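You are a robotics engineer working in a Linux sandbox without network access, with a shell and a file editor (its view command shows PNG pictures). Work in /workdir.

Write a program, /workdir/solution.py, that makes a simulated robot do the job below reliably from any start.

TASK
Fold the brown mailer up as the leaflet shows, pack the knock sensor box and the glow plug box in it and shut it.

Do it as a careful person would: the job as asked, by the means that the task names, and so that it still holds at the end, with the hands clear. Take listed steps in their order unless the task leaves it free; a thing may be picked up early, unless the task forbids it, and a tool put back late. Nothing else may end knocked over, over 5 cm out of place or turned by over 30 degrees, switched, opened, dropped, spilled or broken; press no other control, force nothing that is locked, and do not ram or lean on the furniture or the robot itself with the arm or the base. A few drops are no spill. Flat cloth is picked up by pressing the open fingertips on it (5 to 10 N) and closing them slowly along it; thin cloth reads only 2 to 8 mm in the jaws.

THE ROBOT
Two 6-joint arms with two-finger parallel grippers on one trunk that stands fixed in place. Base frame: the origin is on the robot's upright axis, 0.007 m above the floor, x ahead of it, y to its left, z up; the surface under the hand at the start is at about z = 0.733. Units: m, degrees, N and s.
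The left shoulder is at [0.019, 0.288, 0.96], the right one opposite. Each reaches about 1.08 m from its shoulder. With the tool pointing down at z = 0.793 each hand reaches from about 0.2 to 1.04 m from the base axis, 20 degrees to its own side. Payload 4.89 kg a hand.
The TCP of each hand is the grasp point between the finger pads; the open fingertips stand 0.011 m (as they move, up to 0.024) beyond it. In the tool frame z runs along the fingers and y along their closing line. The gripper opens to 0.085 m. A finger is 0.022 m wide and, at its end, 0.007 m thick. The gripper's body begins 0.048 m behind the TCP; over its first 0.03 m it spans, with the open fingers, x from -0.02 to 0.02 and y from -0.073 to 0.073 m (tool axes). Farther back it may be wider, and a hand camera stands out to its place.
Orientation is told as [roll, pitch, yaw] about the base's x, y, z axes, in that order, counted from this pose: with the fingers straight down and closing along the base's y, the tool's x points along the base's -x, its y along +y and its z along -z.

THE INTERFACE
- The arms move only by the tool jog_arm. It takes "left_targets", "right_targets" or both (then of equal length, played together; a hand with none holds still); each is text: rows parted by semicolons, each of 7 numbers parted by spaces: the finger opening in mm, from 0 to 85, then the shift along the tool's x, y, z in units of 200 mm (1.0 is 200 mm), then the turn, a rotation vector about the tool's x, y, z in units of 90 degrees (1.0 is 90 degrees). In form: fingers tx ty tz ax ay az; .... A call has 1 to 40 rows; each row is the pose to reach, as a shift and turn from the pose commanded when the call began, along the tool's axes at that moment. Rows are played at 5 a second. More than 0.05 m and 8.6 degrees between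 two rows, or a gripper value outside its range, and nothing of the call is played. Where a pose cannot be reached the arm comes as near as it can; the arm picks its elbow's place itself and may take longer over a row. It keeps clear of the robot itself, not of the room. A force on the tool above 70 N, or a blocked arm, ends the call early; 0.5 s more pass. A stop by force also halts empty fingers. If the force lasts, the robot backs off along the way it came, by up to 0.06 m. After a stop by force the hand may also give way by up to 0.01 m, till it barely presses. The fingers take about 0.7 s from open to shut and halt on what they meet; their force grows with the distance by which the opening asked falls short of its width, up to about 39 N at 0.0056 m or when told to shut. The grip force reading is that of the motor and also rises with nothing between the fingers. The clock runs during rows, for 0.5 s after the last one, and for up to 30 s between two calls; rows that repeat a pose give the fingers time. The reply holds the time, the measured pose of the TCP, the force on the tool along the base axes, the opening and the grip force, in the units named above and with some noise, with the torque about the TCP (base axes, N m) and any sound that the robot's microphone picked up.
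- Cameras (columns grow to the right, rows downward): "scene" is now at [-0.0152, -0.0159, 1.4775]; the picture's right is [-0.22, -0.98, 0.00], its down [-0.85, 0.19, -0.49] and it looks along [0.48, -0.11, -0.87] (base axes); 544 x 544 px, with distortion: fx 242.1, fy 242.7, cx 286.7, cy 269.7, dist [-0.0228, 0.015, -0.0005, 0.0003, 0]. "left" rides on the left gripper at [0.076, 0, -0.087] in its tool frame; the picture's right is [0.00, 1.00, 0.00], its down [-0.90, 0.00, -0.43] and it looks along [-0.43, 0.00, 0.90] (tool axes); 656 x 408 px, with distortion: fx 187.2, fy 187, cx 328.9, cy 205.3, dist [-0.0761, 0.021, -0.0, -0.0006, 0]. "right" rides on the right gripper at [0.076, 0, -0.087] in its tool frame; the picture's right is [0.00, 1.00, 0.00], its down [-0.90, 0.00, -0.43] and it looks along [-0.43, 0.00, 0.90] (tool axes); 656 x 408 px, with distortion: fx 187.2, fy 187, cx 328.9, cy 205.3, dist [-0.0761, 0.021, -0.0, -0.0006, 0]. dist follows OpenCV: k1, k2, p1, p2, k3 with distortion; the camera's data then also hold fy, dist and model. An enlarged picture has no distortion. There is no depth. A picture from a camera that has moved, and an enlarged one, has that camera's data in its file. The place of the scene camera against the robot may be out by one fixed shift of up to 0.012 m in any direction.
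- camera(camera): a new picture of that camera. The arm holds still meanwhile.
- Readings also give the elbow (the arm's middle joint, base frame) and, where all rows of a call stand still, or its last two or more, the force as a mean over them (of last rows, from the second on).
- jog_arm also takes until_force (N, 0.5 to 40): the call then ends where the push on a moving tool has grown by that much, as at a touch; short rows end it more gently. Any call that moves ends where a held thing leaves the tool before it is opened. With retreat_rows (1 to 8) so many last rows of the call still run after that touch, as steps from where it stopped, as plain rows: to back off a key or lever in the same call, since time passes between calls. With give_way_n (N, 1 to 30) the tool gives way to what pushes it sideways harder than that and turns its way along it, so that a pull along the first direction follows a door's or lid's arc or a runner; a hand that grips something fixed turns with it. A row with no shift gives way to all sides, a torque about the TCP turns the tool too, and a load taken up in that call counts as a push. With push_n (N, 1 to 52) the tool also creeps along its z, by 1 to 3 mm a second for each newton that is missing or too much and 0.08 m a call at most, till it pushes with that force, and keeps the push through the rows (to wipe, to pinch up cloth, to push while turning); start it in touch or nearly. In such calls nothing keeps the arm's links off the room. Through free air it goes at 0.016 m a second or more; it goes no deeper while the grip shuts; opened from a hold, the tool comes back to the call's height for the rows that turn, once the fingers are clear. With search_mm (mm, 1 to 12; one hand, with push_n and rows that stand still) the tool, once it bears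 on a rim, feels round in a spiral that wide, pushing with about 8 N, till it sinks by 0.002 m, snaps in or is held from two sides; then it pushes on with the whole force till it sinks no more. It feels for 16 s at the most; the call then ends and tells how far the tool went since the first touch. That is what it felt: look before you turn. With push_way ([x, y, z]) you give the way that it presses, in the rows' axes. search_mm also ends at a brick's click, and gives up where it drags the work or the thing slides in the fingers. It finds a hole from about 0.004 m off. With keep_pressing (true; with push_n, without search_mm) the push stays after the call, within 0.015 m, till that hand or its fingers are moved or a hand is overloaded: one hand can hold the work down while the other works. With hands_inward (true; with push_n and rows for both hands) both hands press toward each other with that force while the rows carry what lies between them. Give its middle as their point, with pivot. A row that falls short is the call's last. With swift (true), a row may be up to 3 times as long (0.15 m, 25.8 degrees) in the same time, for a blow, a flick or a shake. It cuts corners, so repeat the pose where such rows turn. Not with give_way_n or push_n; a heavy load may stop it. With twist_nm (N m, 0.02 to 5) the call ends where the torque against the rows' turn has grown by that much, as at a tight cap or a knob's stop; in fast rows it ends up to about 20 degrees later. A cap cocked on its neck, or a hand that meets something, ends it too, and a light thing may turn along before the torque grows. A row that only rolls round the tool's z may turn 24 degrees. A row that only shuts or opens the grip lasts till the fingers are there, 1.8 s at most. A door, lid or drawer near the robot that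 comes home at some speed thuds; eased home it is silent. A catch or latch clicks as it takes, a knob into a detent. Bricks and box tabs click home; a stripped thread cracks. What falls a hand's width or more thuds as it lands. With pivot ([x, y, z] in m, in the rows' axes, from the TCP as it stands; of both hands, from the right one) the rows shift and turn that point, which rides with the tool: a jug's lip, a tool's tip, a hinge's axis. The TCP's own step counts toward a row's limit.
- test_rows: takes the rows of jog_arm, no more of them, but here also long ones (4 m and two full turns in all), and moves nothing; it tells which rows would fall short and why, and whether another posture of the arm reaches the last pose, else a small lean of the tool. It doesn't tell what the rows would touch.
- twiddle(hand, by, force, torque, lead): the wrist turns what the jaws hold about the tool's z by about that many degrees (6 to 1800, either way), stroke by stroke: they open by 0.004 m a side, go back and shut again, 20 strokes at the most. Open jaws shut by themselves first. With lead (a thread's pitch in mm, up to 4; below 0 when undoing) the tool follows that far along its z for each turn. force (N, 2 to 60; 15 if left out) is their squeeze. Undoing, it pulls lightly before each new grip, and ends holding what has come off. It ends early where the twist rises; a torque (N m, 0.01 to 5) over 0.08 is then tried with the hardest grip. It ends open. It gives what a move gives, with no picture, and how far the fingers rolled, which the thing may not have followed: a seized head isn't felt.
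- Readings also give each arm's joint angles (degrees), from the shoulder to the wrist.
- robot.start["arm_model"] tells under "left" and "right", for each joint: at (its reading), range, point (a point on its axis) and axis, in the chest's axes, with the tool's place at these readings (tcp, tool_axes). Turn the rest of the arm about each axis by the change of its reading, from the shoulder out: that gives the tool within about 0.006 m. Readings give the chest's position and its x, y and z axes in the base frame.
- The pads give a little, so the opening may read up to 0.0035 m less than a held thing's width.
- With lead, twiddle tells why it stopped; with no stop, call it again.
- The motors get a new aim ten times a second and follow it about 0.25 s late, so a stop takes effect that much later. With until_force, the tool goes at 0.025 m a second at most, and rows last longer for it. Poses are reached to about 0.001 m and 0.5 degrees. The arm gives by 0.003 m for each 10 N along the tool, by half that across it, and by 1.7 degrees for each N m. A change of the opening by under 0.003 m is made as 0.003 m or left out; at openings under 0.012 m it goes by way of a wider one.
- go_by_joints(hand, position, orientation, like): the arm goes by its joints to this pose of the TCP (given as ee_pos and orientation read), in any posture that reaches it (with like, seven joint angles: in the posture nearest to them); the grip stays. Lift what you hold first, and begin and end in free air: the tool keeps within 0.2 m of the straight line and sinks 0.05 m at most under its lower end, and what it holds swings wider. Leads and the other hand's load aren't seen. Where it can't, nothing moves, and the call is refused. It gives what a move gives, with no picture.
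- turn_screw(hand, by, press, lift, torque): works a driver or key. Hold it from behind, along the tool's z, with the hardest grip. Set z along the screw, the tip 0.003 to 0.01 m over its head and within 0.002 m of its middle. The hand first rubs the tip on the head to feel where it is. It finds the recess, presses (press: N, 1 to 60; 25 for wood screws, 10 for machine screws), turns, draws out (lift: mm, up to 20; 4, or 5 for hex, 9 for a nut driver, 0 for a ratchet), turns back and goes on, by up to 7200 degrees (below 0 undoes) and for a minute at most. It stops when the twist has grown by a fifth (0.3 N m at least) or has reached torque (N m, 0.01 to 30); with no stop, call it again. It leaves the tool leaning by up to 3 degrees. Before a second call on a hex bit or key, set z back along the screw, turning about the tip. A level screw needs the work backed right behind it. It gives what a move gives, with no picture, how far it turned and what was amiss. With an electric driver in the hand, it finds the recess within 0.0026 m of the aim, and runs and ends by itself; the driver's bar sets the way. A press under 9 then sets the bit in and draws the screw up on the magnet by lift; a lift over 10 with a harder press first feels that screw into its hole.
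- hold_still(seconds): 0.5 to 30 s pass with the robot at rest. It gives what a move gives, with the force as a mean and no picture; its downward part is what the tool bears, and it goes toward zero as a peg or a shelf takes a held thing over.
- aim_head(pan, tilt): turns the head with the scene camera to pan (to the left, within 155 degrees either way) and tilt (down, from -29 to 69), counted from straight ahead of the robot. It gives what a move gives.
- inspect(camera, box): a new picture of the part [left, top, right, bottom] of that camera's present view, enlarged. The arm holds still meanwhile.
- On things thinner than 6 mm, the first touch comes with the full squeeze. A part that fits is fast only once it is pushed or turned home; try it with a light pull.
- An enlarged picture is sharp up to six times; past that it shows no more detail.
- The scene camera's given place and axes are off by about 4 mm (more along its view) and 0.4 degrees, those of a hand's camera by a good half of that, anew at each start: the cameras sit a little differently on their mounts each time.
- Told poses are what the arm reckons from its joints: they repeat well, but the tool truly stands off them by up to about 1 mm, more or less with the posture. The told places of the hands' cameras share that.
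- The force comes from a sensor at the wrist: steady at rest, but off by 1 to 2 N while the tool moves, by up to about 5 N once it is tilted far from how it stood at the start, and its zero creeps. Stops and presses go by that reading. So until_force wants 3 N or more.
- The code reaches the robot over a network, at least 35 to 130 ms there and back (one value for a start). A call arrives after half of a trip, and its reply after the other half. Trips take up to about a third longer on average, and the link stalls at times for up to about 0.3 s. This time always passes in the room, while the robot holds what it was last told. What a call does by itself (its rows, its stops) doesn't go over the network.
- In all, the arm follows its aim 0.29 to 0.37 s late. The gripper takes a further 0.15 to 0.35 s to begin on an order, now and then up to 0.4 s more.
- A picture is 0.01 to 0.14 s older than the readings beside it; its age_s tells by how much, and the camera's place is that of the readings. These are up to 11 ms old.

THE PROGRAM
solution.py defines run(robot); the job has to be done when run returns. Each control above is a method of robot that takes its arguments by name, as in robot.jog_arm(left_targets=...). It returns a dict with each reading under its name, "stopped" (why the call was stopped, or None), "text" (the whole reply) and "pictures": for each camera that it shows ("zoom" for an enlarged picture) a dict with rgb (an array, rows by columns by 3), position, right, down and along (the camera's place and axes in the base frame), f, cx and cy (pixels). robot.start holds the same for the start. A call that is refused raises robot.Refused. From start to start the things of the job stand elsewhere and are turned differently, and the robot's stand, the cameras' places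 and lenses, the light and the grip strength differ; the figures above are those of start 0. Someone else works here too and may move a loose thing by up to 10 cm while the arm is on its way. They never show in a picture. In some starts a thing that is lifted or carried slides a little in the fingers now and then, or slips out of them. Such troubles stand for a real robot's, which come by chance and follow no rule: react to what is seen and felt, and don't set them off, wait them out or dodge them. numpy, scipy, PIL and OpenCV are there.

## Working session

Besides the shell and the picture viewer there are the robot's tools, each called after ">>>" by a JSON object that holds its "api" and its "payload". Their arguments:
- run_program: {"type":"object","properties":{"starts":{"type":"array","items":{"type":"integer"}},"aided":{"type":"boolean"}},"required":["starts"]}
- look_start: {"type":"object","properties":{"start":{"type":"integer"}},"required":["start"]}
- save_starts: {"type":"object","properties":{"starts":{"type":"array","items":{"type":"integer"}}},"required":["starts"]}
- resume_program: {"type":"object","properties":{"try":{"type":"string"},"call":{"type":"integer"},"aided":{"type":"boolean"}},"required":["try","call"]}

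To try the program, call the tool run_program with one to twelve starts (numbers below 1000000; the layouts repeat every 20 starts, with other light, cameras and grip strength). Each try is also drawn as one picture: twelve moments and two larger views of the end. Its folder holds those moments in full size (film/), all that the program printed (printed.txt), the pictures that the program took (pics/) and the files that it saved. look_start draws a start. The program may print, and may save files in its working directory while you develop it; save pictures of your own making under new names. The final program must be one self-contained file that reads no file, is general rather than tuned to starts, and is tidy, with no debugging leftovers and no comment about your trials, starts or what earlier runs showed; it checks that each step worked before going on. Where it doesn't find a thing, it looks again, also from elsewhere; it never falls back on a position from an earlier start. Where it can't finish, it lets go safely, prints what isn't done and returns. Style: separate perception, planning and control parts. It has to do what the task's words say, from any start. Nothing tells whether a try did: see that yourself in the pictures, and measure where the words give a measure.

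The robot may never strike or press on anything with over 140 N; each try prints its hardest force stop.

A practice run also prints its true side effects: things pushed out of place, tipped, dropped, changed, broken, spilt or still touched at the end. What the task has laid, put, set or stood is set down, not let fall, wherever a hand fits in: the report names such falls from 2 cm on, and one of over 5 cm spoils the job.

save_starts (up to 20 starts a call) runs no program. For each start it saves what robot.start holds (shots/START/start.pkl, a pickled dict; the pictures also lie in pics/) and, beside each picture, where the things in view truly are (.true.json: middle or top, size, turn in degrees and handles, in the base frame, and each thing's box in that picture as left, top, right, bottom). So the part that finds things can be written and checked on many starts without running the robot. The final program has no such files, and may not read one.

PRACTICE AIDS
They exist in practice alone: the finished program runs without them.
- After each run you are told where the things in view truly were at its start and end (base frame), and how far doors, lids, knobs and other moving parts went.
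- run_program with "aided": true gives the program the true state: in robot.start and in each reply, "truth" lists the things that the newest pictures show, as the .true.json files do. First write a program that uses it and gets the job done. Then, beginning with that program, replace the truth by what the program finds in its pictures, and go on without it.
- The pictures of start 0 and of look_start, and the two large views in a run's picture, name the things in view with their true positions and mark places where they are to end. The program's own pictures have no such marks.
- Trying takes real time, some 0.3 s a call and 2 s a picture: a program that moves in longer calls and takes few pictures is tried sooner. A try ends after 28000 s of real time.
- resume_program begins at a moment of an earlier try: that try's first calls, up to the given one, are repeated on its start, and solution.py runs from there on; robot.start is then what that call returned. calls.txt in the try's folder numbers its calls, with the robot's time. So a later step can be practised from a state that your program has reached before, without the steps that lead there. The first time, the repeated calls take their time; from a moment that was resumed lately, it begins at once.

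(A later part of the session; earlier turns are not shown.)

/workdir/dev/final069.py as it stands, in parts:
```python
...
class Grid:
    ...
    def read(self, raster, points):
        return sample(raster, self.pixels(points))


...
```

>>> {"api": "run_program", "payload": {"starts": [70,72,73,76], "aided": true}}

```text
start 70: the program ran to its end; ended at 1043 s after 528 calls; force stops 0; side effects: none; picture: runs/077_start70/film.png
truly, at the start (base frame, m): brown mailer middle [0.454, -0.127, 0.737], turned -89.0 degrees; knock sensor box middle [0.449, -0.407, 0.744], turned -10.0 degrees; brown mailer inside top [0.458, -0.127, 0.738], turned -89.0 degrees; glow plug box middle [0.662, 0.097, 0.746], turned -11.0 degrees; brown mailer left back ear middle [0.539, -0.016, 0.737], turned to 0.0 degrees (shut 90.0, open 0.0); brown mailer right inner wall middle [0.456, -0.316, 0.737], turned to 0.0 degrees (shut 90.0, open 0.0); brown mailer right back ear middle [0.542, -0.236, 0.737], turned to 0.0 degrees (shut 90.0, open 0.0); brown mailer right lid wing middle [0.63, -0.225, 0.737], turned to 0.0 degrees (shut 90.0, open 0.0); brown mailer left lid wing middle [0.628, -0.024, 0.737], turned to 0.0 degrees (shut 90.0, open 0.0); brown mailer left inner wall middle [0.452, 0.062, 0.737], turned to 0.0 degrees (shut 90.0, open 0.0); brown mailer left wall top middle [0.452, 0.028, 0.737], turned to 0.0 degrees (shut 90.0, open 0.0); brown mailer right wall top middle [0.456, -0.282, 0.737], turned to 0.0 degrees (shut 90.0, open 0.0); brown mailer left outer wall middle [0.453, -0.007, 0.737], turned to -0.0 degrees (shut 90.0, open 0.0); brown mailer right outer wall middle [0.456, -0.247, 0.737], turned to -0.0 degrees (shut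 90.0, open 0.0); caliper pad middle [0.51, -0.628, 0.783], turned 84.0 degrees; brown mailer back wall middle [0.542, -0.126, 0.737], turned to -0.0 degrees (shut 90.0, open 0.0)
truly, at the end (base frame, m): brown mailer middle [0.506, -0.133, 0.737], turned -87.0 degrees; knock sensor box middle [0.521, -0.131, 0.747], turned 92.0 degrees; brown mailer inside top [0.51, -0.133, 0.738], turned -87.0 degrees; glow plug box middle [0.48, -0.132, 0.749], turned -88.0 degrees; lift table pump lever middle [0.684, 0.51, 1.011], turned to -0.0 degrees (shut 0.0, open 28.0); brown mailer right wall top middle [0.51, -0.218, 0.8], turned to 90.6 degrees (shut 90.0, open 0.0); brown mailer right front ear middle [0.478, -0.219, 0.767], turned to 89.5 degrees (shut 90.0, open 0.0); brown mailer right outer wall middle [0.51, -0.221, 0.768], turned to 89.6 degrees (shut 90.0, open 0.0); brown mailer right lid wing middle [0.51, -0.209, 0.774], turned to 91.0 degrees (shut 90.0, open 0.0); brown mailer right inner wall middle [0.51, -0.214, 0.769], turned to 88.7 degrees (shut 90.0, open 0.0); brown mailer right back ear middle [0.54, -0.217, 0.766], turned to 89.5 degrees (shut 90.0, open 0.0); caliper pad middle [0.447, -0.621, 0.783], turned -96.0 degrees; caliper pad middle [0.51, -0.628, 0.783], turned 84.0 degrees; brown mailer lid middle [0.506, -0.133, 0.797], turned to 91.1 degrees (shut 90.0, open 0.0); pad holder middle [0.479, -0.625, 0.747], turned -96.0 degrees; brown mailer front wall middle [0.449, -0.135, 0.768], turned to 89.2 degrees (shut 90.0, open 0.0)
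truly, parts that move: brown mailer left back ear turns from 90 (shut) to 0 (open) degrees: 0 at the start, -78.8 to 148.1 on the way, 89.5 at the end; brown mailer right inner wall turns from 90 (shut) to 0 (open) degrees: 0 at the start, 0 to 135 on the way, 88.7 at the end; brown mailer right back ear turns from 90 (shut) to 0 (open) degrees: 0 at the start, -78.8 to 145.5 on the way, 89.5 at the end; brown mailer right lid wing turns from 90 (shut) to 0 (open) degrees: 0 at the start, -1.4 to 154.7 on the way, 91 at the end; brown mailer left lid wing turns from 90 (shut) to 0 (open) degrees: 0 at the start, -0.2 to 157.5 on the way, 92.8 at the end; brown mailer left inner wall turns from 90 (shut) to 0 (open) degrees: 0 at the start, 0 to 138.1 on the way, 86.5 at the end; brown mailer left wall top turns from 90 (shut) to 0 (open) degrees: 0 at the start, -3 to 94.7 on the way, 92.8 at the end; brown mailer right wall top turns from 90 (shut) to 0 (open) degrees: 0 at the start, -2.6 to 92 on the way, 90.6 at the end
Trying to lift the back wall: INJECTED at row 1/13.
Trying to fold the back wall up: INJECTED at row 1/15.
Trying to lift the left outer wall: INJECTED at row 1/5.
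Trying to roll the left inner wall over: INJECTED at row 0/20.
Trying to lift the right outer wall: INJECTED at row 7/12.
Trying to roll the right inner wall over: INJECTED at row 19/23.
Trying to fold the right wing in: INJECTED at row 1/8.
Trying to fold the left wing in: INJECTED at row 4/6.
Trying to fold the tuck: INJECTED at row 5/12.
Trying to shut the lid: INJECTED at row 8/9.
The mailer is folded, packed and shut.

start 72: the program ran to its end; ended at 1027 s after 505 calls; force stops 0; side effects: none; picture: runs/077_start72/film.png
truly, at the start (base frame, m): brown mailer middle [0.511, -0.116, 0.736], turned -7.0 degrees; knock sensor box middle [0.575, -0.298, 0.744], turned 163.0 degrees; brown mailer inside top [0.511, -0.112, 0.738], turned -7.0 degrees; glow plug box middle [0.533, 0.229, 0.745], turned -14.0 degrees; brown mailer tuck flap middle [0.54, 0.139, 0.736], turned to -0.0 degrees (shut 90.0, open 0.0); brown mailer lid middle [0.531, 0.057, 0.736], turned to -0.0 degrees (shut 90.0, open 0.0); brown mailer right lid wing middle [0.631, 0.046, 0.736], turned to 0.0 degrees (shut 90.0, open 0.0); brown mailer left lid wing middle [0.431, 0.069, 0.736], turned to 0.0 degrees (shut 90.0, open 0.0); caliper pad middle [0.517, -0.55, 0.782], turned -85.0 degrees; caliper pad middle [0.581, -0.545, 0.782], turned 95.0 degrees; brown mailer back wall middle [0.521, -0.029, 0.736], turned to -0.0 degrees (shut 90.0, open 0.0); pad holder middle [0.549, -0.548, 0.747], turned -85.0 degrees; brown mailer right back ear middle [0.63, -0.043, 0.736], turned to 0.0 degrees (shut 90.0, open 0.0); brown mailer left back ear middle [0.412, -0.018, 0.736], turned to 0.0 degrees (shut 90.0, open 0.0); brown mailer front wall middle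 [0.501, -0.204, 0.736], turned to 0.0 degrees (shut 90.0, open 0.0); brown mailer right front ear middle [0.61, -0.215, 0.736], turned to -0.0 degrees (shut 90.0, open 0.0)
truly, at the end (base frame, m): brown mailer middle [0.483, -0.067, 0.736], turned -88.0 degrees; knock sensor box middle [0.498, -0.066, 0.747], turned -89.0 degrees; brown mailer inside top [0.487, -0.067, 0.738], turned -88.0 degrees; glow plug box middle [0.458, -0.068, 0.748], turned -88.0 degrees; lift table pump lever middle [0.539, 0.605, 1.011], turned to -0.0 degrees (shut 0.0, open 28.0); caliper pad middle [0.517, -0.55, 0.782], turned -85.0 degrees; caliper pad middle [0.581, -0.545, 0.782], turned 95.0 degrees; brown mailer right wall top middle [0.486, -0.153, 0.799], turned to 90.2 degrees (shut 90.0, open 0.0); pad holder middle [0.549, -0.548, 0.747], turned -85.0 degrees; brown mailer right front ear middle [0.454, -0.154, 0.767], turned to 89.5 degrees (shut 90.0, open 0.0); brown mailer right outer wall middle [0.486, -0.156, 0.768], turned to 89.6 degrees (shut 90.0, open 0.0); brown mailer right lid wing middle [0.486, -0.143, 0.774], turned to 92.7 degrees (shut 90.0, open 0.0); brown mailer right inner wall middle [0.486, -0.149, 0.768], turned to 89.1 degrees (shut 90.0, open 0.0); brown mailer right back ear middle [0.516, -0.151, 0.766], turned to 89.5 degrees (shut 90.0, open 0.0); lift table release valve middle [0.655, 0.653, 0.83], turned to -0.0 degrees (shut 0.0, open 90.0); brown mailer lid middle [0.483, -0.067, 0.797], turned to 91.2 degrees (shut 90.0, open 0.0)
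truly, parts that move: brown mailer tuck flap turns from 90 (shut) to 0 (open) degrees: -0 at the start, -0 to 113.5 on the way, 88.4 at the end; brown mailer lid turns from 90 (shut) to 0 (open) degrees: -0 at the start, -75.7 to 91.2 on the way, 91.2 at the end; brown mailer right lid wing turns from 90 (shut) to 0 (open) degrees: 0 at the start, -2.1 to 157.6 on the way, 92.7 at the end; brown mailer left lid wing turns from 90 (shut) to 0 (open) degrees: 0 at the start, -0.2 to 161.5 on the way, 95.1 at the end; brown mailer back wall turns from 90 (shut) to 0 (open) degrees: -0 at the start, -0 to 121.8 on the way, 91.2 at the end; brown mailer right back ear turns from 90 (shut) to 0 (open) degrees: 0 at the start, -78.8 to 149 on the way, 89.5 at the end; brown mailer left back ear turns from 90 (shut) to 0 (open) degrees: 0 at the start, -78.8 to 149.8 on the way, 89.5 at the end; brown mailer front wall turns from 90 (shut) to 0 (open) degrees: 0 at the start, 0 to 162 on the way, 89.2 at the end
Trying to lift the back wall: INJECTED at row 6/11.
Trying to fold the back wall up: INJECTED at row 8/15.
Trying to lift the left outer wall: INJECTED at row 1/12.
Trying to roll the left inner wall over: INJECTED at row 13/19.
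Trying to roll the right inner wall over: INJECTED at row 0/20.
Trying to fold the right wing in: INJECTED at row 7/12.
Trying to fold the tuck: INJECTED at row 2/16.
Trying to shut the lid: INJECTED at row 2/13.
The mailer is folded, packed and shut.

start 73: the program ran to its end; ended at 976 s after 476 calls; force stops 0; side effects: none; picture: runs/077_start73/film.png
truly, at the start (base frame, m): brown mailer middle [0.474, -0.114, 0.745], turned -83.0 degrees; knock sensor box middle [0.65, -0.353, 0.753], turned 179.0 degrees; brown mailer inside top [0.478, -0.113, 0.747], turned -83.0 degrees; glow plug box middle [0.671, 0.133, 0.754], turned 126.0 degrees; brown mailer left lid wing middle [0.636, 0.007, 0.745], turned to 0.0 degrees (shut 90.0, open 0.0); brown mailer left back ear middle [0.547, 0.006, 0.745], turned to 0.0 degrees (shut 90.0, open 0.0); brown mailer left inner wall middle [0.451, 0.074, 0.745], turned to 0.0 degrees (shut 90.0, open 0.0); brown mailer left wall top middle [0.456, 0.04, 0.745], turned to 0.0 degrees (shut 90.0, open 0.0); brown mailer left outer wall middle [0.46, 0.005, 0.745], turned to -0.0 degrees (shut 90.0, open 0.0); leaflet middle [0.913, -0.582, 0.876], turned -91.0 degrees; caliper pad middle [0.586, -0.606, 0.791], turned 89.0 degrees; brown mailer lid middle [0.648, -0.092, 0.745], turned to -0.0 degrees (shut 90.0, open 0.0); brown mailer back wall middle [0.562, -0.103, 0.745], turned to -0.0 degrees (shut 90.0, open 0.0); brown mailer right lid wing middle [0.66, -0.192, 0.745], turned to 0.0 degrees (shut 90.0, open 0.0); brown mailer tuck flap middle [0.73, -0.082, 0.745], turned to -0.0 degrees (shut 90.0, open 0.0); caliper pad middle [0.522, -0.605, 0.791], turned -91.0 degrees
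truly, at the end (base frame, m): brown mailer middle [0.508, -0.121, 0.745], turned -90.0 degrees; knock sensor box middle [0.523, -0.12, 0.756], turned -91.0 degrees; brown mailer inside top [0.512, -0.121, 0.747], turned -90.0 degrees; glow plug box middle [0.484, -0.123, 0.757], turned 90.0 degrees; lift table pump lever middle [0.66, 0.543, 1.02], turned to -0.0 degrees (shut 0.0, open 28.0); brown mailer right wall top middle [0.508, -0.206, 0.808], turned to 90.9 degrees (shut 90.0, open 0.0); brown mailer right front ear middle [0.476, -0.206, 0.776], turned to 89.5 degrees (shut 90.0, open 0.0); brown mailer right outer wall middle [0.508, -0.209, 0.777], turned to 89.6 degrees (shut 90.0, open 0.0); brown mailer right lid wing middle [0.509, -0.196, 0.783], turned to 94.6 degrees (shut 90.0, open 0.0); brown mailer right inner wall middle [0.508, -0.202, 0.777], turned to 88.4 degrees (shut 90.0, open 0.0); caliper pad middle [0.522, -0.605, 0.791], turned -91.0 degrees; brown mailer right back ear middle [0.539, -0.206, 0.775], turned to 89.5 degrees (shut 90.0, open 0.0); caliper pad middle [0.586, -0.606, 0.791], turned 89.0 degrees; brown mailer lid middle [0.508, -0.121, 0.806], turned to 91.0 degrees (shut 90.0, open 0.0); pad holder middle [0.554, -0.605, 0.756], turned -91.0 degrees; brown mailer front wall middle [0.451, -0.121, 0.776], turned to 89.3 degrees (shut 90.0, open 0.0)
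truly, parts that move: brown mailer left lid wing turns from 90 (shut) to 0 (open) degrees: 0 at the start, -0.4 to 159.5 on the way, 93.8 at the end; brown mailer left back ear turns from 90 (shut) to 0 (open) degrees: 0 at the start, -78.8 to 149.7 on the way, 89.5 at the end; brown mailer left inner wall turns from 90 (shut) to 0 (open) degrees: 0 at the start, 0 to 137.6 on the way, 89.4 at the end; brown mailer left wall top turns from 90 (shut) to 0 (open) degrees: 0 at the start, -2.8 to 91.6 on the way, 89.9 at the end; brown mailer left outer wall turns from 90 (shut) to 0 (open) degrees: -0 at the start, -0 to 90.4 on the way, 89.6 at the end; brown mailer lid turns from 90 (shut) to 0 (open) degrees: -0 at the start, -75.8 to 91 on the way, 91 at the end; brown mailer back wall turns from 90 (shut) to 0 (open) degrees: -0 at the start, -0 to 122.9 on the way, 91.1 at the end; brown mailer right lid wing turns from 90 (shut) to 0 (open) degrees: 0 at the start, -1.4 to 160.6 on the way, 94.6 at the end
Trying to lift the back wall: INJECTED at row 12/13.
Trying to fold the back wall up: INJECTED at row 12/13.
Trying to roll the left inner wall over: INJECTED at row 11/20.
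Trying to lift the right outer wall: INJECTED at row 10/12.
Trying to roll the right inner wall over: INJECTED at row 7/19.
Trying to fold the right wing in: INJECTED at row 1/6.
Trying to fold the left wing in: INJECTED at row 4/6.
Trying to fold the tuck: INJECTED at row 4/16.
Trying to shut the lid: INJECTED at row 2/7.
The mailer is folded, packed and shut.

start 76: the program ran to its end; ended at 1056 s after 510 calls; force stops 0; side effects: none; picture: runs/077_start76/film.png
truly, at the start (base frame, m): brown mailer middle [0.551, 0.053, 0.744], turned -124.0 degrees; knock sensor box middle [0.495, -0.313, 0.752], turned 77.0 degrees; brown mailer inside top [0.555, 0.05, 0.746], turned -124.0 degrees; glow plug box middle [0.778, 0.305, 0.753], turned -28.0 degrees; brown mailer right lid wing middle [0.639, -0.129, 0.744], turned to 0.0 degrees (shut 90.0, open 0.0); brown mailer tuck flap middle [0.764, -0.092, 0.744], turned to -0.0 degrees (shut 90.0, open 0.0); brown mailer lid middle [0.696, -0.046, 0.744], turned to -0.0 degrees (shut 90.0, open 0.0); brown mailer right back ear middle [0.561, -0.087, 0.744], turned to 0.0 degrees (shut 90.0, open 0.0); brown mailer back wall middle [0.624, 0.003, 0.744], turned to -0.0 degrees (shut 90.0, open 0.0); brown mailer left inner wall middle [0.658, 0.209, 0.744], turned to 0.0 degrees (shut 90.0, open 0.0); lift table pump lever middle [0.721, 0.684, 1.019], turned to -0.0 degrees (shut 0.0, open 28.0); brown mailer left lid wing middle [0.752, 0.037, 0.744], turned to 0.0 degrees (shut 90.0, open 0.0); brown mailer left wall top middle [0.639, 0.18, 0.744], turned to 0.0 degrees (shut 90.0, open 0.0); brown mailer right outer wall middle [0.484, -0.047, 0.744], turned to -0.0 degrees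 (shut 90.0, open 0.0); brown mailer right wall top middle [0.464, -0.075, 0.744], turned to 0.0 degrees (shut 90.0, open 0.0); caliper pad middle [0.596, -0.46, 0.79], turned 86.0 degrees
truly, at the end (base frame, m): brown mailer middle [0.491, 0.03, 0.744], turned -94.0 degrees; brown mailer inside top [0.495, 0.029, 0.746], turned -94.0 degrees; glow plug box middle [0.467, 0.033, 0.756], turned -94.0 degrees; caliper pad middle [0.532, -0.456, 0.79], turned -94.0 degrees; caliper pad middle [0.596, -0.46, 0.79], turned 86.0 degrees; pad holder middle [0.564, -0.458, 0.755], turned -94.0 degrees; brown mailer left wall top middle [0.497, 0.115, 0.807], turned to 89.9 degrees (shut 90.0, open 0.0); lift table pump lever middle [0.721, 0.684, 1.019], turned to -0.0 degrees (shut 0.0, open 28.0); brown mailer left front ear middle [0.466, 0.117, 0.775], turned to 89.5 degrees (shut 90.0, open 0.0); brown mailer left outer wall middle [0.497, 0.118, 0.776], turned to 89.6 degrees (shut 90.0, open 0.0); brown mailer left lid wing middle [0.498, 0.105, 0.782], turned to 92.4 degrees (shut 90.0, open 0.0); brown mailer left inner wall middle [0.497, 0.111, 0.776], turned to 89.5 degrees (shut 90.0, open 0.0); brown mailer left back ear middle [0.528, 0.112, 0.774], turned to 89.5 degrees (shut 90.0, open 0.0); brown mailer right wall top middle [0.485, -0.055, 0.807], turned to 93.3 degrees (shut 90.0, open 0.0)
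truly, parts that move: brown mailer right lid wing turns from 90 (shut) to 0 (open) degrees: 0 at the start, -1.3 to 158 on the way, 93 at the end; brown mailer tuck flap turns from 90 (shut) to 0 (open) degrees: -0 at the start, -0 to 111.7 on the way, 88.3 at the end; brown mailer lid turns from 90 (shut) to 0 (open) degrees: -0 at the start, -76.1 to 91.3 on the way, 91.3 at the end; brown mailer right back ear turns from 90 (shut) to 0 (open) degrees: 0 at the start, -78.8 to 148 on the way, 89.5 at the end; brown mailer back wall turns from 90 (shut) to 0 (open) degrees: -0 at the start, -0 to 122.9 on the way, 91 at the end; brown mailer left inner wall turns from 90 (shut) to 0 (open) degrees: 0 at the start, 0 to 134 on the way, 89.5 at the end; lift table pump lever turns from 0 (shut) to 28 (open) degrees: -0 at the start, -0 to -0 on the way, -0 at the end; brown mailer left lid wing turns from 90 (shut) to 0 (open) degrees: 0 at the start, -0.5 to 156.9 on the way, 92.4 at the end
Trying to lift the back wall: INJECTED at row 6/21.
Trying to fold the back wall up: INJECTED at row 0/15.
Trying to lift the left outer wall: INJECTED at row 0/8.
Trying to roll the left inner wall over: INJECTED at row 7/13.
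Trying to lift the right outer wall: INJECTED at row 13/14.
Trying to roll the right inner wall over: INJECTED at row 6/12.
Trying to fold the right wing in: INJECTED at row 4/12.
Trying to fold the left wing in: INJECTED at row 4/8.
Trying to fold the tuck: INJECTED at row 0/12.
Trying to shut the lid: INJECTED at row 1/6.
The mailer is folded, packed and shut.
```

```bash
cd /workdir && cat src/[a-z]_*.py > solution.py && awk 'length>120' solution.py | wc -l && wc -l solution.py && python3 -c "import ast;ast.parse(open('solution.py').read())" && grep -n -i -E "truth|pickle|open\(|imwrite|debug|inject|hook|start ?[0-9]" solution.py | head -30; cp solution.py dev/final078.py; cp -r src dev/src078; diff dev/final069.py solution.py | head -200
```

```text
0
1712 solution.py
900a901,904
>     def behind_side(self, x, z):
>         """The outer finger at x, behind a side wall that has sprung back, and the inner finger above its inner wall."""
>         return self.at((x, 15, z), tool(-90, 35, 0), 60, (0, -30))
> 
967,969c971,973
<     def astride_tuck(self, opening, tuck):
<         """The rear finger on the lid and the front finger on the tuck, folded by this angle."""
<         ahead, below = 42 + 38 * cos(tuck) + CARD / 2 * sin(tuck), 38 * sin(tuck) + CARD / 2 * (1 - cos(tuck))
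---
>     def astride_tuck(self, opening, tuck, down=38):
>         """The rear finger on the lid and the front finger so far down the tuck, which is folded by this angle."""
>         ahead, below = 42 + down * cos(tuck) + CARD / 2 * sin(tuck), down * sin(tuck) + CARD / 2 * (1 - cos(tuck))
1000c1004
<         self.robot, self.reading, self.heard = robot, robot.start, ""
---
>         self.robot, self.reading, self.clicks = robot, robot.start, 0
1011c1015
<         self.heard += " ".join(re.findall("^heard.*", reply["text"], re.MULTILINE))
---
>         self.clicks += " ".join(re.findall("^heard.*", reply["text"], re.MULTILINE)).count("click")
1063c1067
<         rows, self.heard = rows_through(self.aim, aims, step, turn), ""
---
>         rows, clicks = rows_through(self.aim, aims, step, turn), self.clicks
1067c1071
<             if "left the tool" in report and "click" not in self.heard:
---
>             if "left the tool" in report and self.clicks == clicks:
1109,1110c1113,1114
< # folds: the angles at which a step leaves its panels, once they have sprung back.
< Step = namedtuple("Step", "what action folds", defaults=[{}])
---
> # folds: the angles at which a step leaves its panels, once they have sprung back. clicks: whether tabs click home.
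> Step = namedtuple("Step", "what action folds clicks", defaults=[{}, False])
1143c1147
<             yield Step(f"roll the {inner} over", partial(self.roll_side, hand), {outer: 90, rim: 92, inner: 88})
---
>             yield Step(f"roll the {inner} over", partial(self.roll_side, hand), {outer: 90, rim: 92, inner: 88}, True)
1152c1156,1157
<         """Repeats a step till the mailer is seen to have the folds that it should leave."""
---
>         """Repeats a step till its folds are seen and its tabs have been heard."""
>         clicks = self.arms.clicks + step.clicks
1168c1173,1174
<             if finished and all(abs(self.mailer.folds[name] - angle) < 22 for name, angle in step.folds.items()):
---
>             if (finished and self.arms.clicks >= clicks
>                     and all(abs(self.mailer.folds[name] - angle) < 22 for name, angle in step.folds.items())):
1508c1514,1515
<         hand, wall = side.worker, self.mailer.folds.get("back wall", 0)
---
>         hand, folds = side.worker, self.mailer.folds
>         wall = folds.get("back wall", 0) + folds.get("lid", 0) * LID / (WALL + LID)
1585c1592
<         astride, seating = side.astride_side, side.seating_side
---
>         astride, behind, seating, clicks = side.astride_side, side.behind_side, side.seating_side, self.arms.clicks
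1591,1592c1598,1599
<             self.go(hand, astride(52, 140, 85), astride(52, 40, 85), limit=12)
<             self.go(hand, astride(18, 34, 73), step=10, wait=1, limit=20)
---
>             self.go(hand, behind(190, 110), behind(175, 40), limit=12)
>             self.go(hand, behind(125, 42), behind(93, 50), astride(40, 52, 54), step=10, wait=1, limit=20)
1601c1608
<             if "click" in self.arms.heard:
---
>             if self.arms.clicks > clicks:
1665,1668c1672,1676
<         self.go(hand, *[side.astride_tuck(42, tuck) for tuck in (60, 70, 80, 90, 100, 108)], step=4, wait=3)
<         self.go(hand, *[side.astride_tuck(opening, 108) for opening in (36, 30, 25)], step=4, wait=2, limit=25)
<         self.go(hand, side.on_lid(25, 42, -15, 70), side.on_lid(22, 35, 0, 70), step=4, wait=1)
<         self.go(hand, *[side.on_lid(opening, 30, 0, 70) for opening in (15, 8, 3)], step=4, wait=1, limit=25)
---
>         self.go(hand, *[side.astride_tuck(42, tuck) for tuck in range(64, 115, 10)], step=4, wait=3)
>         self.go(hand, *[side.astride_tuck(*shape) for shape in ((36, 114), (30, 114), (24, 108, 36), (16, 96, 27))],
>                 step=4, turn=3, wait=2, limit=20)
>         self.go(hand, side.on_lid(16, 42, -12, 70), side.on_lid(14, 35, 0, 70), step=4, wait=1)
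>         self.go(hand, *[side.on_lid(opening, 30, 0, 70) for opening in (8, 3)], step=4, wait=1, limit=25)
```

>>> {"api": "run_program", "payload": {"starts": [130,131,132,133,134,135,136,137,138,139]}}

```text
start 130: the program ran to its end; ended at 764 s after 367 calls; force stops 0; side effects: none; picture: runs/078_start130/film.png
truly, at the start (base frame, m): brown mailer middle [0.454, -0.127, 0.747], turned -89.0 degrees; knock sensor box middle [0.449, -0.407, 0.755], turned -10.0 degrees; brown mailer inside top [0.458, -0.127, 0.749], turned -89.0 degrees; glow plug box middle [0.662, 0.098, 0.756], turned -11.0 degrees; brown mailer right inner wall middle [0.457, -0.316, 0.747], turned to 0.0 degrees (shut 90.0, open 0.0); caliper pad middle [0.511, -0.628, 0.793], turned 84.0 degrees; caliper pad middle [0.447, -0.621, 0.793], turned -96.0 degrees; brown mailer left inner wall middle [0.452, 0.062, 0.747], turned to 0.0 degrees (shut 90.0, open 0.0); brown mailer left back ear middle [0.539, -0.016, 0.747], turned to 0.0 degrees (shut 90.0, open 0.0); brown mailer left wall top middle [0.452, 0.028, 0.747], turned to 0.0 degrees (shut 90.0, open 0.0); brown mailer right wall top middle [0.456, -0.281, 0.747], turned to 0.0 degrees (shut 90.0, open 0.0); pad holder middle [0.479, -0.624, 0.758], turned -96.0 degrees; brown mailer left outer wall middle [0.453, -0.007, 0.747], turned to -0.0 degrees (shut 90.0, open 0.0); brown mailer left lid wing middle [0.628, -0.024, 0.747], turned to 0.0 degrees (shut 90.0, open 0.0); brown mailer right outer wall middle [0.456, -0.247, 0.747], turned to -0.0 degrees (shut 90.0, open 0.0); brown mailer right back ear middle [0.542, -0.236, 0.747], turned to 0.0 degrees (shut 90.0, open 0.0)
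truly, at the end (base frame, m): brown mailer middle [0.515, -0.141, 0.747], turned -90.0 degrees; knock sensor box middle [0.53, -0.143, 0.758], turned 91.0 degrees; brown mailer inside top [0.519, -0.141, 0.749], turned -90.0 degrees; glow plug box middle [0.491, -0.142, 0.759], turned -89.0 degrees; lift table pump lever middle [0.684, 0.51, 1.022], turned to -0.0 degrees (shut 0.0, open 28.0); brown mailer right wall top middle [0.515, -0.226, 0.81], turned to 89.5 degrees (shut 90.0, open 0.0); brown mailer right front ear middle [0.483, -0.227, 0.778], turned to 89.5 degrees (shut 90.0, open 0.0); brown mailer right outer wall middle [0.515, -0.23, 0.779], turned to 89.6 degrees (shut 90.0, open 0.0); brown mailer right lid wing middle [0.516, -0.217, 0.785], turned to 92.0 degrees (shut 90.0, open 0.0); brown mailer right inner wall middle [0.515, -0.223, 0.779], turned to 89.9 degrees (shut 90.0, open 0.0); brown mailer right back ear middle [0.546, -0.226, 0.777], turned to 89.5 degrees (shut 90.0, open 0.0); caliper pad middle [0.447, -0.621, 0.793], turned -96.0 degrees; brown mailer lid middle [0.515, -0.141, 0.808], turned to 91.2 degrees (shut 90.0, open 0.0); caliper pad middle [0.511, -0.628, 0.793], turned 84.0 degrees; pad holder middle [0.479, -0.624, 0.758], turned -96.0 degrees; brown mailer front wall middle [0.458, -0.141, 0.779], turned to 89.2 degrees (shut 90.0, open 0.0)
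truly, parts that move: brown mailer right inner wall turns from 90 (shut) to 0 (open) degrees: 0 at the start, 0 to 135.6 on the way, 89.9 at the end; brown mailer left inner wall turns from 90 (shut) to 0 (open) degrees: 0 at the start, 0 to 137.5 on the way, 89.2 at the end; brown mailer left back ear turns from 90 (shut) to 0 (open) degrees: 0 at the start, -78.8 to 145.9 on the way, 89.5 at the end; brown mailer left wall top turns from 90 (shut) to 0 (open) degrees: 0 at the start, -3 to 91.7 on the way, 90.2 at the end; brown mailer right wall top turns from 90 (shut) to 0 (open) degrees: 0 at the start, -3.2 to 90.6 on the way, 89.5 at the end; brown mailer left outer wall turns from 90 (shut) to 0 (open) degrees: -0 at the start, -0 to 90.4 on the way, 89.6 at the end; brown mailer left lid wing turns from 90 (shut) to 0 (open) degrees: 0 at the start, -0.4 to 157.8 on the way, 93 at the end; brown mailer right outer wall turns from 90 (shut) to 0 (open) degrees: -0 at the start, -0 to 90.4 on the way, 89.6 at the end
Trying to pack the glow plug box: the glow plug box slipped out.
The mailer is folded, packed and shut.

start 131: the program ran to its end; ended at 798 s after 411 calls; force stops 0; side effects: none; picture: runs/078_start131/film.png
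truly, at the start (base frame, m): brown mailer middle [0.409, -0.062, 0.735], turned -123.0 degrees; knock sensor box middle [0.382, -0.402, 0.743], turned -179.0 degrees; brown mailer inside top [0.412, -0.064, 0.737], turned -123.0 degrees; glow plug box middle [0.637, 0.104, 0.744], turned 45.0 degrees; leaflet middle [0.749, -0.564, 0.866], turned -96.0 degrees; leaflet middle [0.805, -0.05, 0.866], turned -92.0 degrees; caliper pad middle [0.421, -0.56, 0.781], turned 84.0 degrees; brown mailer left back ear middle [0.541, -0.017, 0.735], turned to 0.0 degrees (shut 90.0, open 0.0); brown mailer left inner wall middle [0.512, 0.097, 0.735], turned to 0.0 degrees (shut 90.0, open 0.0); brown mailer left lid wing middle [0.61, -0.073, 0.735], turned to 0.0 degrees (shut 90.0, open 0.0); brown mailer left wall top middle [0.493, 0.068, 0.735], turned to 0.0 degrees (shut 90.0, open 0.0); brown mailer left outer wall middle [0.474, 0.039, 0.735], turned to -0.0 degrees (shut 90.0, open 0.0); pad holder middle [0.389, -0.557, 0.746], turned -96.0 degrees; brown mailer back wall middle [0.483, -0.11, 0.735], turned to -0.0 degrees (shut 90.0, open 0.0); brown mailer lid middle [0.555, -0.157, 0.735], turned to -0.0 degrees (shut 90.0, open 0.0); brown mailer left front ear middle [0.396, 0.078, 0.735], turned to -0.0 degrees (shut 90.0, open 0.0)
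truly, at the end (base frame, m): brown mailer middle [0.468, -0.045, 0.735], turned -91.0 degrees; knock sensor box middle [0.483, -0.044, 0.746], turned -91.0 degrees; brown mailer inside top [0.472, -0.045, 0.737], turned -91.0 degrees; glow plug box middle [0.444, -0.044, 0.747], turned 89.0 degrees; lift table pump lever middle [0.594, 0.578, 1.01], turned to -0.0 degrees (shut 0.0, open 28.0); caliper pad middle [0.421, -0.56, 0.781], turned 84.0 degrees; caliper pad middle [0.357, -0.554, 0.781], turned -96.0 degrees; pad holder middle [0.389, -0.557, 0.746], turned -96.0 degrees; brown mailer right wall top middle [0.467, -0.13, 0.798], turned to 90.1 degrees (shut 90.0, open 0.0); brown mailer right outer wall middle [0.467, -0.133, 0.767], turned to 89.6 degrees (shut 90.0, open 0.0); brown mailer right front ear middle [0.435, -0.129, 0.766], turned to 89.5 degrees (shut 90.0, open 0.0); brown mailer right lid wing middle [0.468, -0.12, 0.773], turned to 94.4 degrees (shut 90.0, open 0.0); brown mailer right inner wall middle [0.467, -0.126, 0.767], turned to 89.2 degrees (shut 90.0, open 0.0); brown mailer right back ear middle [0.498, -0.13, 0.765], turned to 89.5 degrees (shut 90.0, open 0.0); lift table release valve middle [0.717, 0.603, 0.829], turned to -0.0 degrees (shut 0.0, open 90.0); leaflet middle [0.749, -0.564, 0.866], turned -96.0 degrees
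truly, parts that move: brown mailer left back ear turns from 90 (shut) to 0 (open) degrees: 0 at the start, -78.8 to 149.6 on the way, 89.5 at the end; brown mailer left inner wall turns from 90 (shut) to 0 (open) degrees: 0 at the start, 0 to 134.3 on the way, 88.4 at the end; brown mailer left lid wing turns from 90 (shut) to 0 (open) degrees: 0 at the start, -0.3 to 160.6 on the way, 94.7 at the end; brown mailer left wall top turns from 90 (shut) to 0 (open) degrees: 0 at the start, -3 to 92.5 on the way, 91 at the end; brown mailer left outer wall turns from 90 (shut) to 0 (open) degrees: -0 at the start, -0 to 90.5 on the way, 89.6 at the end; brown mailer back wall turns from 90 (shut) to 0 (open) degrees: -0 at the start, -0 to 122.8 on the way, 91.2 at the end; brown mailer lid turns from 90 (shut) to 0 (open) degrees: -0 at the start, -76.2 to 91 on the way, 91 at the end; brown mailer left front ear turns from 90 (shut) to 0 (open) degrees: -0 at the start, -78.9 to 147.5 on the way, 89.5 at the end
Trying to lay the blank square: the glow plug box slipped out.
Trying to pack the knock sensor box: a finger came down on the knock sensor box.
The mailer is folded, packed and shut.

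start 132: the program ran to its end; ended at 764 s after 387 calls; force stops 0; side effects: none; picture: runs/078_start132/film.png
truly, at the start (base frame, m): brown mailer middle [0.511, -0.116, 0.751], turned -7.0 degrees; knock sensor box middle [0.575, -0.298, 0.758], turned 163.0 degrees; brown mailer inside top [0.511, -0.112, 0.752], turned -7.0 degrees; glow plug box middle [0.533, 0.229, 0.76], turned -14.0 degrees; leaflet middle [0.867, 0.081, 0.882], turned -83.0 degrees; leaflet middle [0.904, -0.488, 0.882], turned -85.0 degrees; caliper pad middle [0.581, -0.545, 0.797], turned 95.0 degrees; brown mailer right lid wing middle [0.631, 0.046, 0.751], turned to 0.0 degrees (shut 90.0, open 0.0); brown mailer tuck flap middle [0.54, 0.139, 0.751], turned to -0.0 degrees (shut 90.0, open 0.0); brown mailer lid middle [0.531, 0.057, 0.751], turned to -0.0 degrees (shut 90.0, open 0.0); pad holder middle [0.549, -0.548, 0.761], turned -85.0 degrees; caliper pad middle [0.517, -0.55, 0.797], turned -85.0 degrees; brown mailer right front ear middle [0.61, -0.215, 0.751], turned to -0.0 degrees (shut 90.0, open 0.0); brown mailer right back ear middle [0.63, -0.043, 0.751], turned to 0.0 degrees (shut 90.0, open 0.0); brown mailer back wall middle [0.521, -0.029, 0.751], turned to -0.0 degrees (shut 90.0, open 0.0); brown mailer left lid wing middle [0.431, 0.069, 0.751], turned to 0.0 degrees (shut 90.0, open 0.0)
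truly, at the end (base frame, m): brown mailer middle [0.495, -0.061, 0.751], turned -91.0 degrees; knock sensor box middle [0.51, -0.064, 0.761], turned -93.0 degrees; brown mailer inside top [0.499, -0.062, 0.752], turned -91.0 degrees; glow plug box middle [0.472, -0.062, 0.763], turned -90.0 degrees; lift table pump lever middle [0.539, 0.605, 1.026], turned to -0.0 degrees (shut 0.0, open 28.0); caliper pad middle [0.517, -0.55, 0.797], turned -85.0 degrees; caliper pad middle [0.581, -0.545, 0.797], turned 95.0 degrees; pad holder middle [0.549, -0.548, 0.761], turned -85.0 degrees; brown mailer right wall top middle [0.494, -0.147, 0.814], turned to 89.9 degrees (shut 90.0, open 0.0); brown mailer right front ear middle [0.462, -0.146, 0.781], turned to 89.5 degrees (shut 90.0, open 0.0); brown mailer right outer wall middle [0.494, -0.15, 0.783], turned to 89.6 degrees (shut 90.0, open 0.0); brown mailer right lid wing middle [0.495, -0.137, 0.789], turned to 93.9 degrees (shut 90.0, open 0.0); brown mailer right inner wall middle [0.494, -0.143, 0.783], turned to 89.4 degrees (shut 90.0, open 0.0); brown mailer right back ear middle [0.525, -0.147, 0.781], turned to 89.5 degrees (shut 90.0, open 0.0); lift table release valve middle [0.655, 0.653, 0.844], turned to -0.0 degrees (shut 0.0, open 90.0); brown mailer lid middle [0.495, -0.062, 0.812], turned to 91.1 degrees (shut 90.0, open 0.0)
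truly, parts that move: brown mailer right lid wing turns from 90 (shut) to 0 (open) degrees: 0 at the start, -0.9 to 159.6 on the way, 93.9 at the end; brown mailer tuck flap turns from 90 (shut) to 0 (open) degrees: -0 at the start, -0 to 111.3 on the way, 88.4 at the end; brown mailer lid turns from 90 (shut) to 0 (open) degrees: -0 at the start, -75.8 to 91.1 on the way, 91.1 at the end; brown mailer right front ear turns from 90 (shut) to 0 (open) degrees: -0 at the start, -78.9 to 149.3 on the way, 89.5 at the end; brown mailer right back ear turns from 90 (shut) to 0 (open) degrees: 0 at the start, -78.8 to 145.5 on the way, 89.5 at the end; brown mailer back wall turns from 90 (shut) to 0 (open) degrees: -0 at the start, -0 to 124.3 on the way, 91.1 at the end; brown mailer left lid wing turns from 90 (shut) to 0 (open) degrees: 0 at the start, 0 to 160.8 on the way, 94.5 at the end; brown mailer front wall turns from 90 (shut) to 0 (open) degrees: 0 at the start, 0 to 161.8 on the way, 89.3 at the end
The mailer is folded, packed and shut.

start 133: the program ran to its end; ended at 736 s after 344 calls; force stops 0; side effects: none; picture: runs/078_start133/film.png
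truly, at the start (base frame, m): brown mailer middle [0.474, -0.114, 0.742], turned -83.0 degrees; knock sensor box middle [0.65, -0.353, 0.749], turned 179.0 degrees; brown mailer inside top [0.478, -0.113, 0.743], turned -83.0 degrees; glow plug box middle [0.671, 0.133, 0.751], turned 126.0 degrees; brown mailer left lid wing middle [0.636, 0.007, 0.742], turned to 0.0 degrees (shut 90.0, open 0.0); brown mailer left back ear middle [0.547, 0.006, 0.742], turned to 0.0 degrees (shut 90.0, open 0.0); caliper pad middle [0.586, -0.606, 0.788], turned 89.0 degrees; caliper pad middle [0.522, -0.605, 0.788], turned -91.0 degrees; brown mailer left inner wall middle [0.451, 0.074, 0.742], turned to 0.0 degrees (shut 90.0, open 0.0); pad holder middle [0.554, -0.605, 0.752], turned -91.0 degrees; brown mailer left wall top middle [0.456, 0.04, 0.742], turned to 0.0 degrees (shut 90.0, open 0.0); brown mailer lid middle [0.648, -0.092, 0.742], turned to -0.0 degrees (shut 90.0, open 0.0); brown mailer left outer wall middle [0.46, 0.005, 0.742], turned to -0.0 degrees (shut 90.0, open 0.0); brown mailer tuck flap middle [0.73, -0.082, 0.742], turned to -0.0 degrees (shut 90.0, open 0.0); brown mailer back wall middle [0.562, -0.103, 0.742], turned to -0.0 degrees (shut 90.0, open 0.0); leaflet middle [0.913, -0.582, 0.873], turned -91.0 degrees
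truly, at the end (base frame, m): brown mailer middle [0.515, -0.121, 0.742], turned -89.0 degrees; knock sensor box middle [0.531, -0.121, 0.752], turned -89.0 degrees; brown mailer inside top [0.519, -0.121, 0.743], turned -89.0 degrees; glow plug box middle [0.492, -0.122, 0.754], turned 91.0 degrees; lift table pump lever middle [0.66, 0.543, 1.017], turned to -0.0 degrees (shut 0.0, open 28.0); brown mailer right wall top middle [0.516, -0.206, 0.805], turned to 90.8 degrees (shut 90.0, open 0.0); brown mailer right front ear middle [0.484, -0.206, 0.772], turned to 89.5 degrees (shut 90.0, open 0.0); brown mailer right outer wall middle [0.516, -0.209, 0.774], turned to 89.6 degrees (shut 90.0, open 0.0); brown mailer right lid wing middle [0.517, -0.196, 0.78], turned to 92.9 degrees (shut 90.0, open 0.0); brown mailer right inner wall middle [0.516, -0.202, 0.774], turned to 88.6 degrees (shut 90.0, open 0.0); caliper pad middle [0.522, -0.605, 0.788], turned -91.0 degrees; brown mailer right back ear middle [0.547, -0.205, 0.772], turned to 89.5 degrees (shut 90.0, open 0.0); caliper pad middle [0.586, -0.606, 0.788], turned 89.0 degrees; brown mailer lid middle [0.516, -0.121, 0.803], turned to 91.0 degrees (shut 90.0, open 0.0); pad holder middle [0.554, -0.605, 0.752], turned -91.0 degrees; brown mailer front wall middle [0.458, -0.121, 0.773], turned to 89.2 degrees (shut 90.0, open 0.0)
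truly, parts that move: brown mailer left lid wing turns from 90 (shut) to 0 (open) degrees: 0 at the start, -0.5 to 159 on the way, 93.7 at the end; brown mailer left back ear turns from 90 (shut) to 0 (open) degrees: 0 at the start, -78.8 to 146.9 on the way, 89.5 at the end; brown mailer left inner wall turns from 90 (shut) to 0 (open) degrees: 0 at the start, 0 to 137.4 on the way, 88.7 at the end; brown mailer left wall top turns from 90 (shut) to 0 (open) degrees: 0 at the start, -3.3 to 92.1 on the way, 90.7 at the end; brown mailer lid turns from 90 (shut) to 0 (open) degrees: -0 at the start, -76.4 to 91 on the way, 91 at the end; brown mailer left outer wall turns from 90 (shut) to 0 (open) degrees: -0 at the start, -0 to 90.4 on the way, 89.6 at the end; brown mailer tuck flap turns from 90 (shut) to 0 (open) degrees: -0 at the start, -0 to 113.2 on the way, 88.6 at the end; brown mailer back wall turns from 90 (shut) to 0 (open) degrees: -0 at the start, -0 to 123.6 on the way, 91.2 at the end
The mailer is folded, packed and shut.

start 134: the program ran to its end; ended at 853 s after 446 calls; force stops 0; side effects: none; picture: runs/078_start134/film.png
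truly, at the start (base frame, m): brown mailer middle [0.451, 0.044, 0.744], turned 172.0 degrees; knock sensor box middle [0.325, -0.334, 0.751], turned 132.0 degrees; brown mailer inside top [0.45, 0.041, 0.745], turned 172.0 degrees; glow plug box middle [0.386, 0.259, 0.753], turned -58.0 degrees; brown mailer left lid wing middle [0.525, -0.143, 0.744], turned to 0.0 degrees (shut 90.0, open 0.0); brown mailer tuck flap middle [0.415, -0.21, 0.744], turned to -0.0 degrees (shut 90.0, open 0.0); brown mailer lid middle [0.426, -0.128, 0.744], turned to -0.0 degrees (shut 90.0, open 0.0); brown mailer front wall middle [0.463, 0.131, 0.744], turned to 0.0 degrees (shut 90.0, open 0.0); brown mailer left back ear middle [0.548, -0.057, 0.744], turned to 0.0 degrees (shut 90.0, open 0.0); brown mailer left front ear middle [0.572, 0.115, 0.744], turned to -0.0 degrees (shut 90.0, open 0.0); lift table pump lever middle [0.579, 0.609, 1.018], turned to -0.0 degrees (shut 0.0, open 28.0); brown mailer back wall middle [0.438, -0.043, 0.744], turned to -0.0 degrees (shut 90.0, open 0.0); brown mailer right front ear middle [0.354, 0.146, 0.744], turned to -0.0 degrees (shut 90.0, open 0.0); caliper pad middle [0.439, -0.533, 0.79], turned 86.0 degrees; brown mailer right lid wing middle [0.327, -0.114, 0.744], turned to 0.0 degrees (shut 90.0, open 0.0); leaflet middle [0.767, -0.528, 0.875], turned -94.0 degrees
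truly, at the end (base frame, m): brown mailer middle [0.476, -0.058, 0.744], turned -88.0 degrees; brown mailer inside top [0.48, -0.058, 0.745], turned -88.0 degrees; glow plug box middle [0.453, -0.061, 0.756], turned -87.0 degrees; lift table pump lever middle [0.579, 0.609, 1.018], turned to -0.0 degrees (shut 0.0, open 28.0); caliper pad middle [0.439, -0.533, 0.79], turned 86.0 degrees; caliper pad middle [0.375, -0.529, 0.79], turned -94.0 degrees; pad holder middle [0.407, -0.531, 0.754], turned -94.0 degrees; brown mailer right wall top middle [0.478, -0.143, 0.807], turned to 90.5 degrees (shut 90.0, open 0.0); brown mailer right outer wall middle [0.478, -0.147, 0.775], turned to 89.6 degrees (shut 90.0, open 0.0); brown mailer right front ear middle [0.446, -0.144, 0.774], turned to 89.5 degrees (shut 90.0, open 0.0); brown mailer right lid wing middle [0.479, -0.134, 0.781], turned to 92.8 degrees (shut 90.0, open 0.0); brown mailer right inner wall middle [0.478, -0.139, 0.776], turned to 88.8 degrees (shut 90.0, open 0.0); brown mailer right back ear middle [0.509, -0.142, 0.773], turned to 89.5 degrees (shut 90.0, open 0.0); lift table release valve middle [0.701, 0.638, 0.837], turned to -0.0 degrees (shut 0.0, open 90.0); leaflet middle [0.767, -0.528, 0.875], turned -94.0 degrees; brown mailer lid middle [0.476, -0.058, 0.804], turned to 91.3 degrees (shut 90.0, open 0.0)
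truly, parts that move: brown mailer left lid wing turns from 90 (shut) to 0 (open) degrees: 0 at the start, -0.5 to 160.8 on the way, 94.6 at the end; brown mailer tuck flap turns from 90 (shut) to 0 (open) degrees: -0 at the start, -0.1 to 111.3 on the way, 88.3 at the end; brown mailer lid turns from 90 (shut) to 0 (open) degrees: -0 at the start, -76.2 to 91.3 on the way, 91.3 at the end; brown mailer front wall turns from 90 (shut) to 0 (open) degrees: 0 at the start, 0 to 161.9 on the way, 89.3 at the end; brown mailer left back ear turns from 90 (shut) to 0 (open) degrees: 0 at the start, -78.8 to 146.2 on the way, 89.5 at the end; brown mailer left front ear turns from 90 (shut) to 0 (open) degrees: -0 at the start, -78.9 to 147.8 on the way, 89.5 at the end; lift table pump lever turns from 0 (shut) to 28 (open) degrees: -0 at the start, -0 to -0 on the way, -0 at the end; brown mailer back wall turns from 90 (shut) to 0 (open) degrees: -0 at the start, -0 to 122.1 on the way, 91.1 at the end
The mailer is folded, packed and shut.

start 135: the program ran to its end; ended at 775 s after 386 calls; force stops 0; side effects: none; picture: runs/078_start135/film.png
truly, at the start (base frame, m): brown mailer middle [0.433, 0.093, 0.741], turned -95.0 degrees; knock sensor box middle [0.4, -0.235, 0.749], turned -47.0 degrees; brown mailer inside top [0.437, 0.093, 0.743], turned -95.0 degrees; glow plug box middle [0.413, 0.357, 0.75], turned 33.0 degrees; brown mailer left inner wall middle [0.45, 0.282, 0.741], turned to 0.0 degrees (shut 90.0, open 0.0); brown mailer left back ear middle [0.529, 0.195, 0.741], turned to 0.0 degrees (shut 90.0, open 0.0); brown mailer left wall top middle [0.447, 0.248, 0.741], turned to 0.0 degrees (shut 90.0, open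 0.0); brown mailer left lid wing middle [0.616, 0.177, 0.741], turned to 0.0 degrees (shut 90.0, open 0.0); lift table pump lever middle [0.509, 0.711, 1.016], turned to -0.0 degrees (shut 0.0, open 28.0); brown mailer left outer wall middle [0.444, 0.213, 0.741], turned to -0.0 degrees (shut 90.0, open 0.0); brown mailer right back ear middle [0.509, -0.024, 0.741], turned to 0.0 degrees (shut 90.0, open 0.0); brown mailer right lid wing middle [0.598, -0.022, 0.741], turned to 0.0 degrees (shut 90.0, open 0.0); brown mailer right inner wall middle [0.416, -0.095, 0.741], turned to 0.0 degrees (shut 90.0, open 0.0); brown mailer right wall top middle [0.419, -0.061, 0.741], turned to 0.0 degrees (shut 90.0, open 0.0); brown mailer right outer wall middle [0.422, -0.026, 0.741], turned to -0.0 degrees (shut 90.0, open 0.0); lift table release valve middle [0.628, 0.75, 0.835], turned to -0.0 degrees (shut 0.0, open 90.0)
truly, at the end (base frame, m): brown mailer middle [0.488, 0.041, 0.741], turned -90.0 degrees; brown mailer inside top [0.492, 0.041, 0.743], turned -90.0 degrees; glow plug box middle [0.466, 0.041, 0.753], turned -90.0 degrees; caliper pad middle [0.407, -0.44, 0.787], turned -89.0 degrees; caliper pad middle [0.471, -0.439, 0.787], turned 91.0 degrees; lift table pump lever middle [0.509, 0.711, 1.016], turned to -0.0 degrees (shut 0.0, open 28.0); pad holder middle [0.439, -0.44, 0.752], turned -89.0 degrees; brown mailer left wall top middle [0.489, 0.126, 0.804], turned to 90.3 degrees (shut 90.0, open 0.0); brown mailer left front ear middle [0.457, 0.126, 0.772], turned to 89.5 degrees (shut 90.0, open 0.0); brown mailer left outer wall middle [0.489, 0.13, 0.773], turned to 89.6 degrees (shut 90.0, open 0.0); brown mailer left inner wall middle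 [0.489, 0.122, 0.773], turned to 89.1 degrees (shut 90.0, open 0.0); brown mailer left lid wing middle [0.489, 0.116, 0.779], turned to 94.6 degrees (shut 90.0, open 0.0); brown mailer left back ear middle [0.519, 0.126, 0.771], turned to 89.5 degrees (shut 90.0, open 0.0); leaflet middle [0.797, -0.405, 0.872], turned -89.0 degrees
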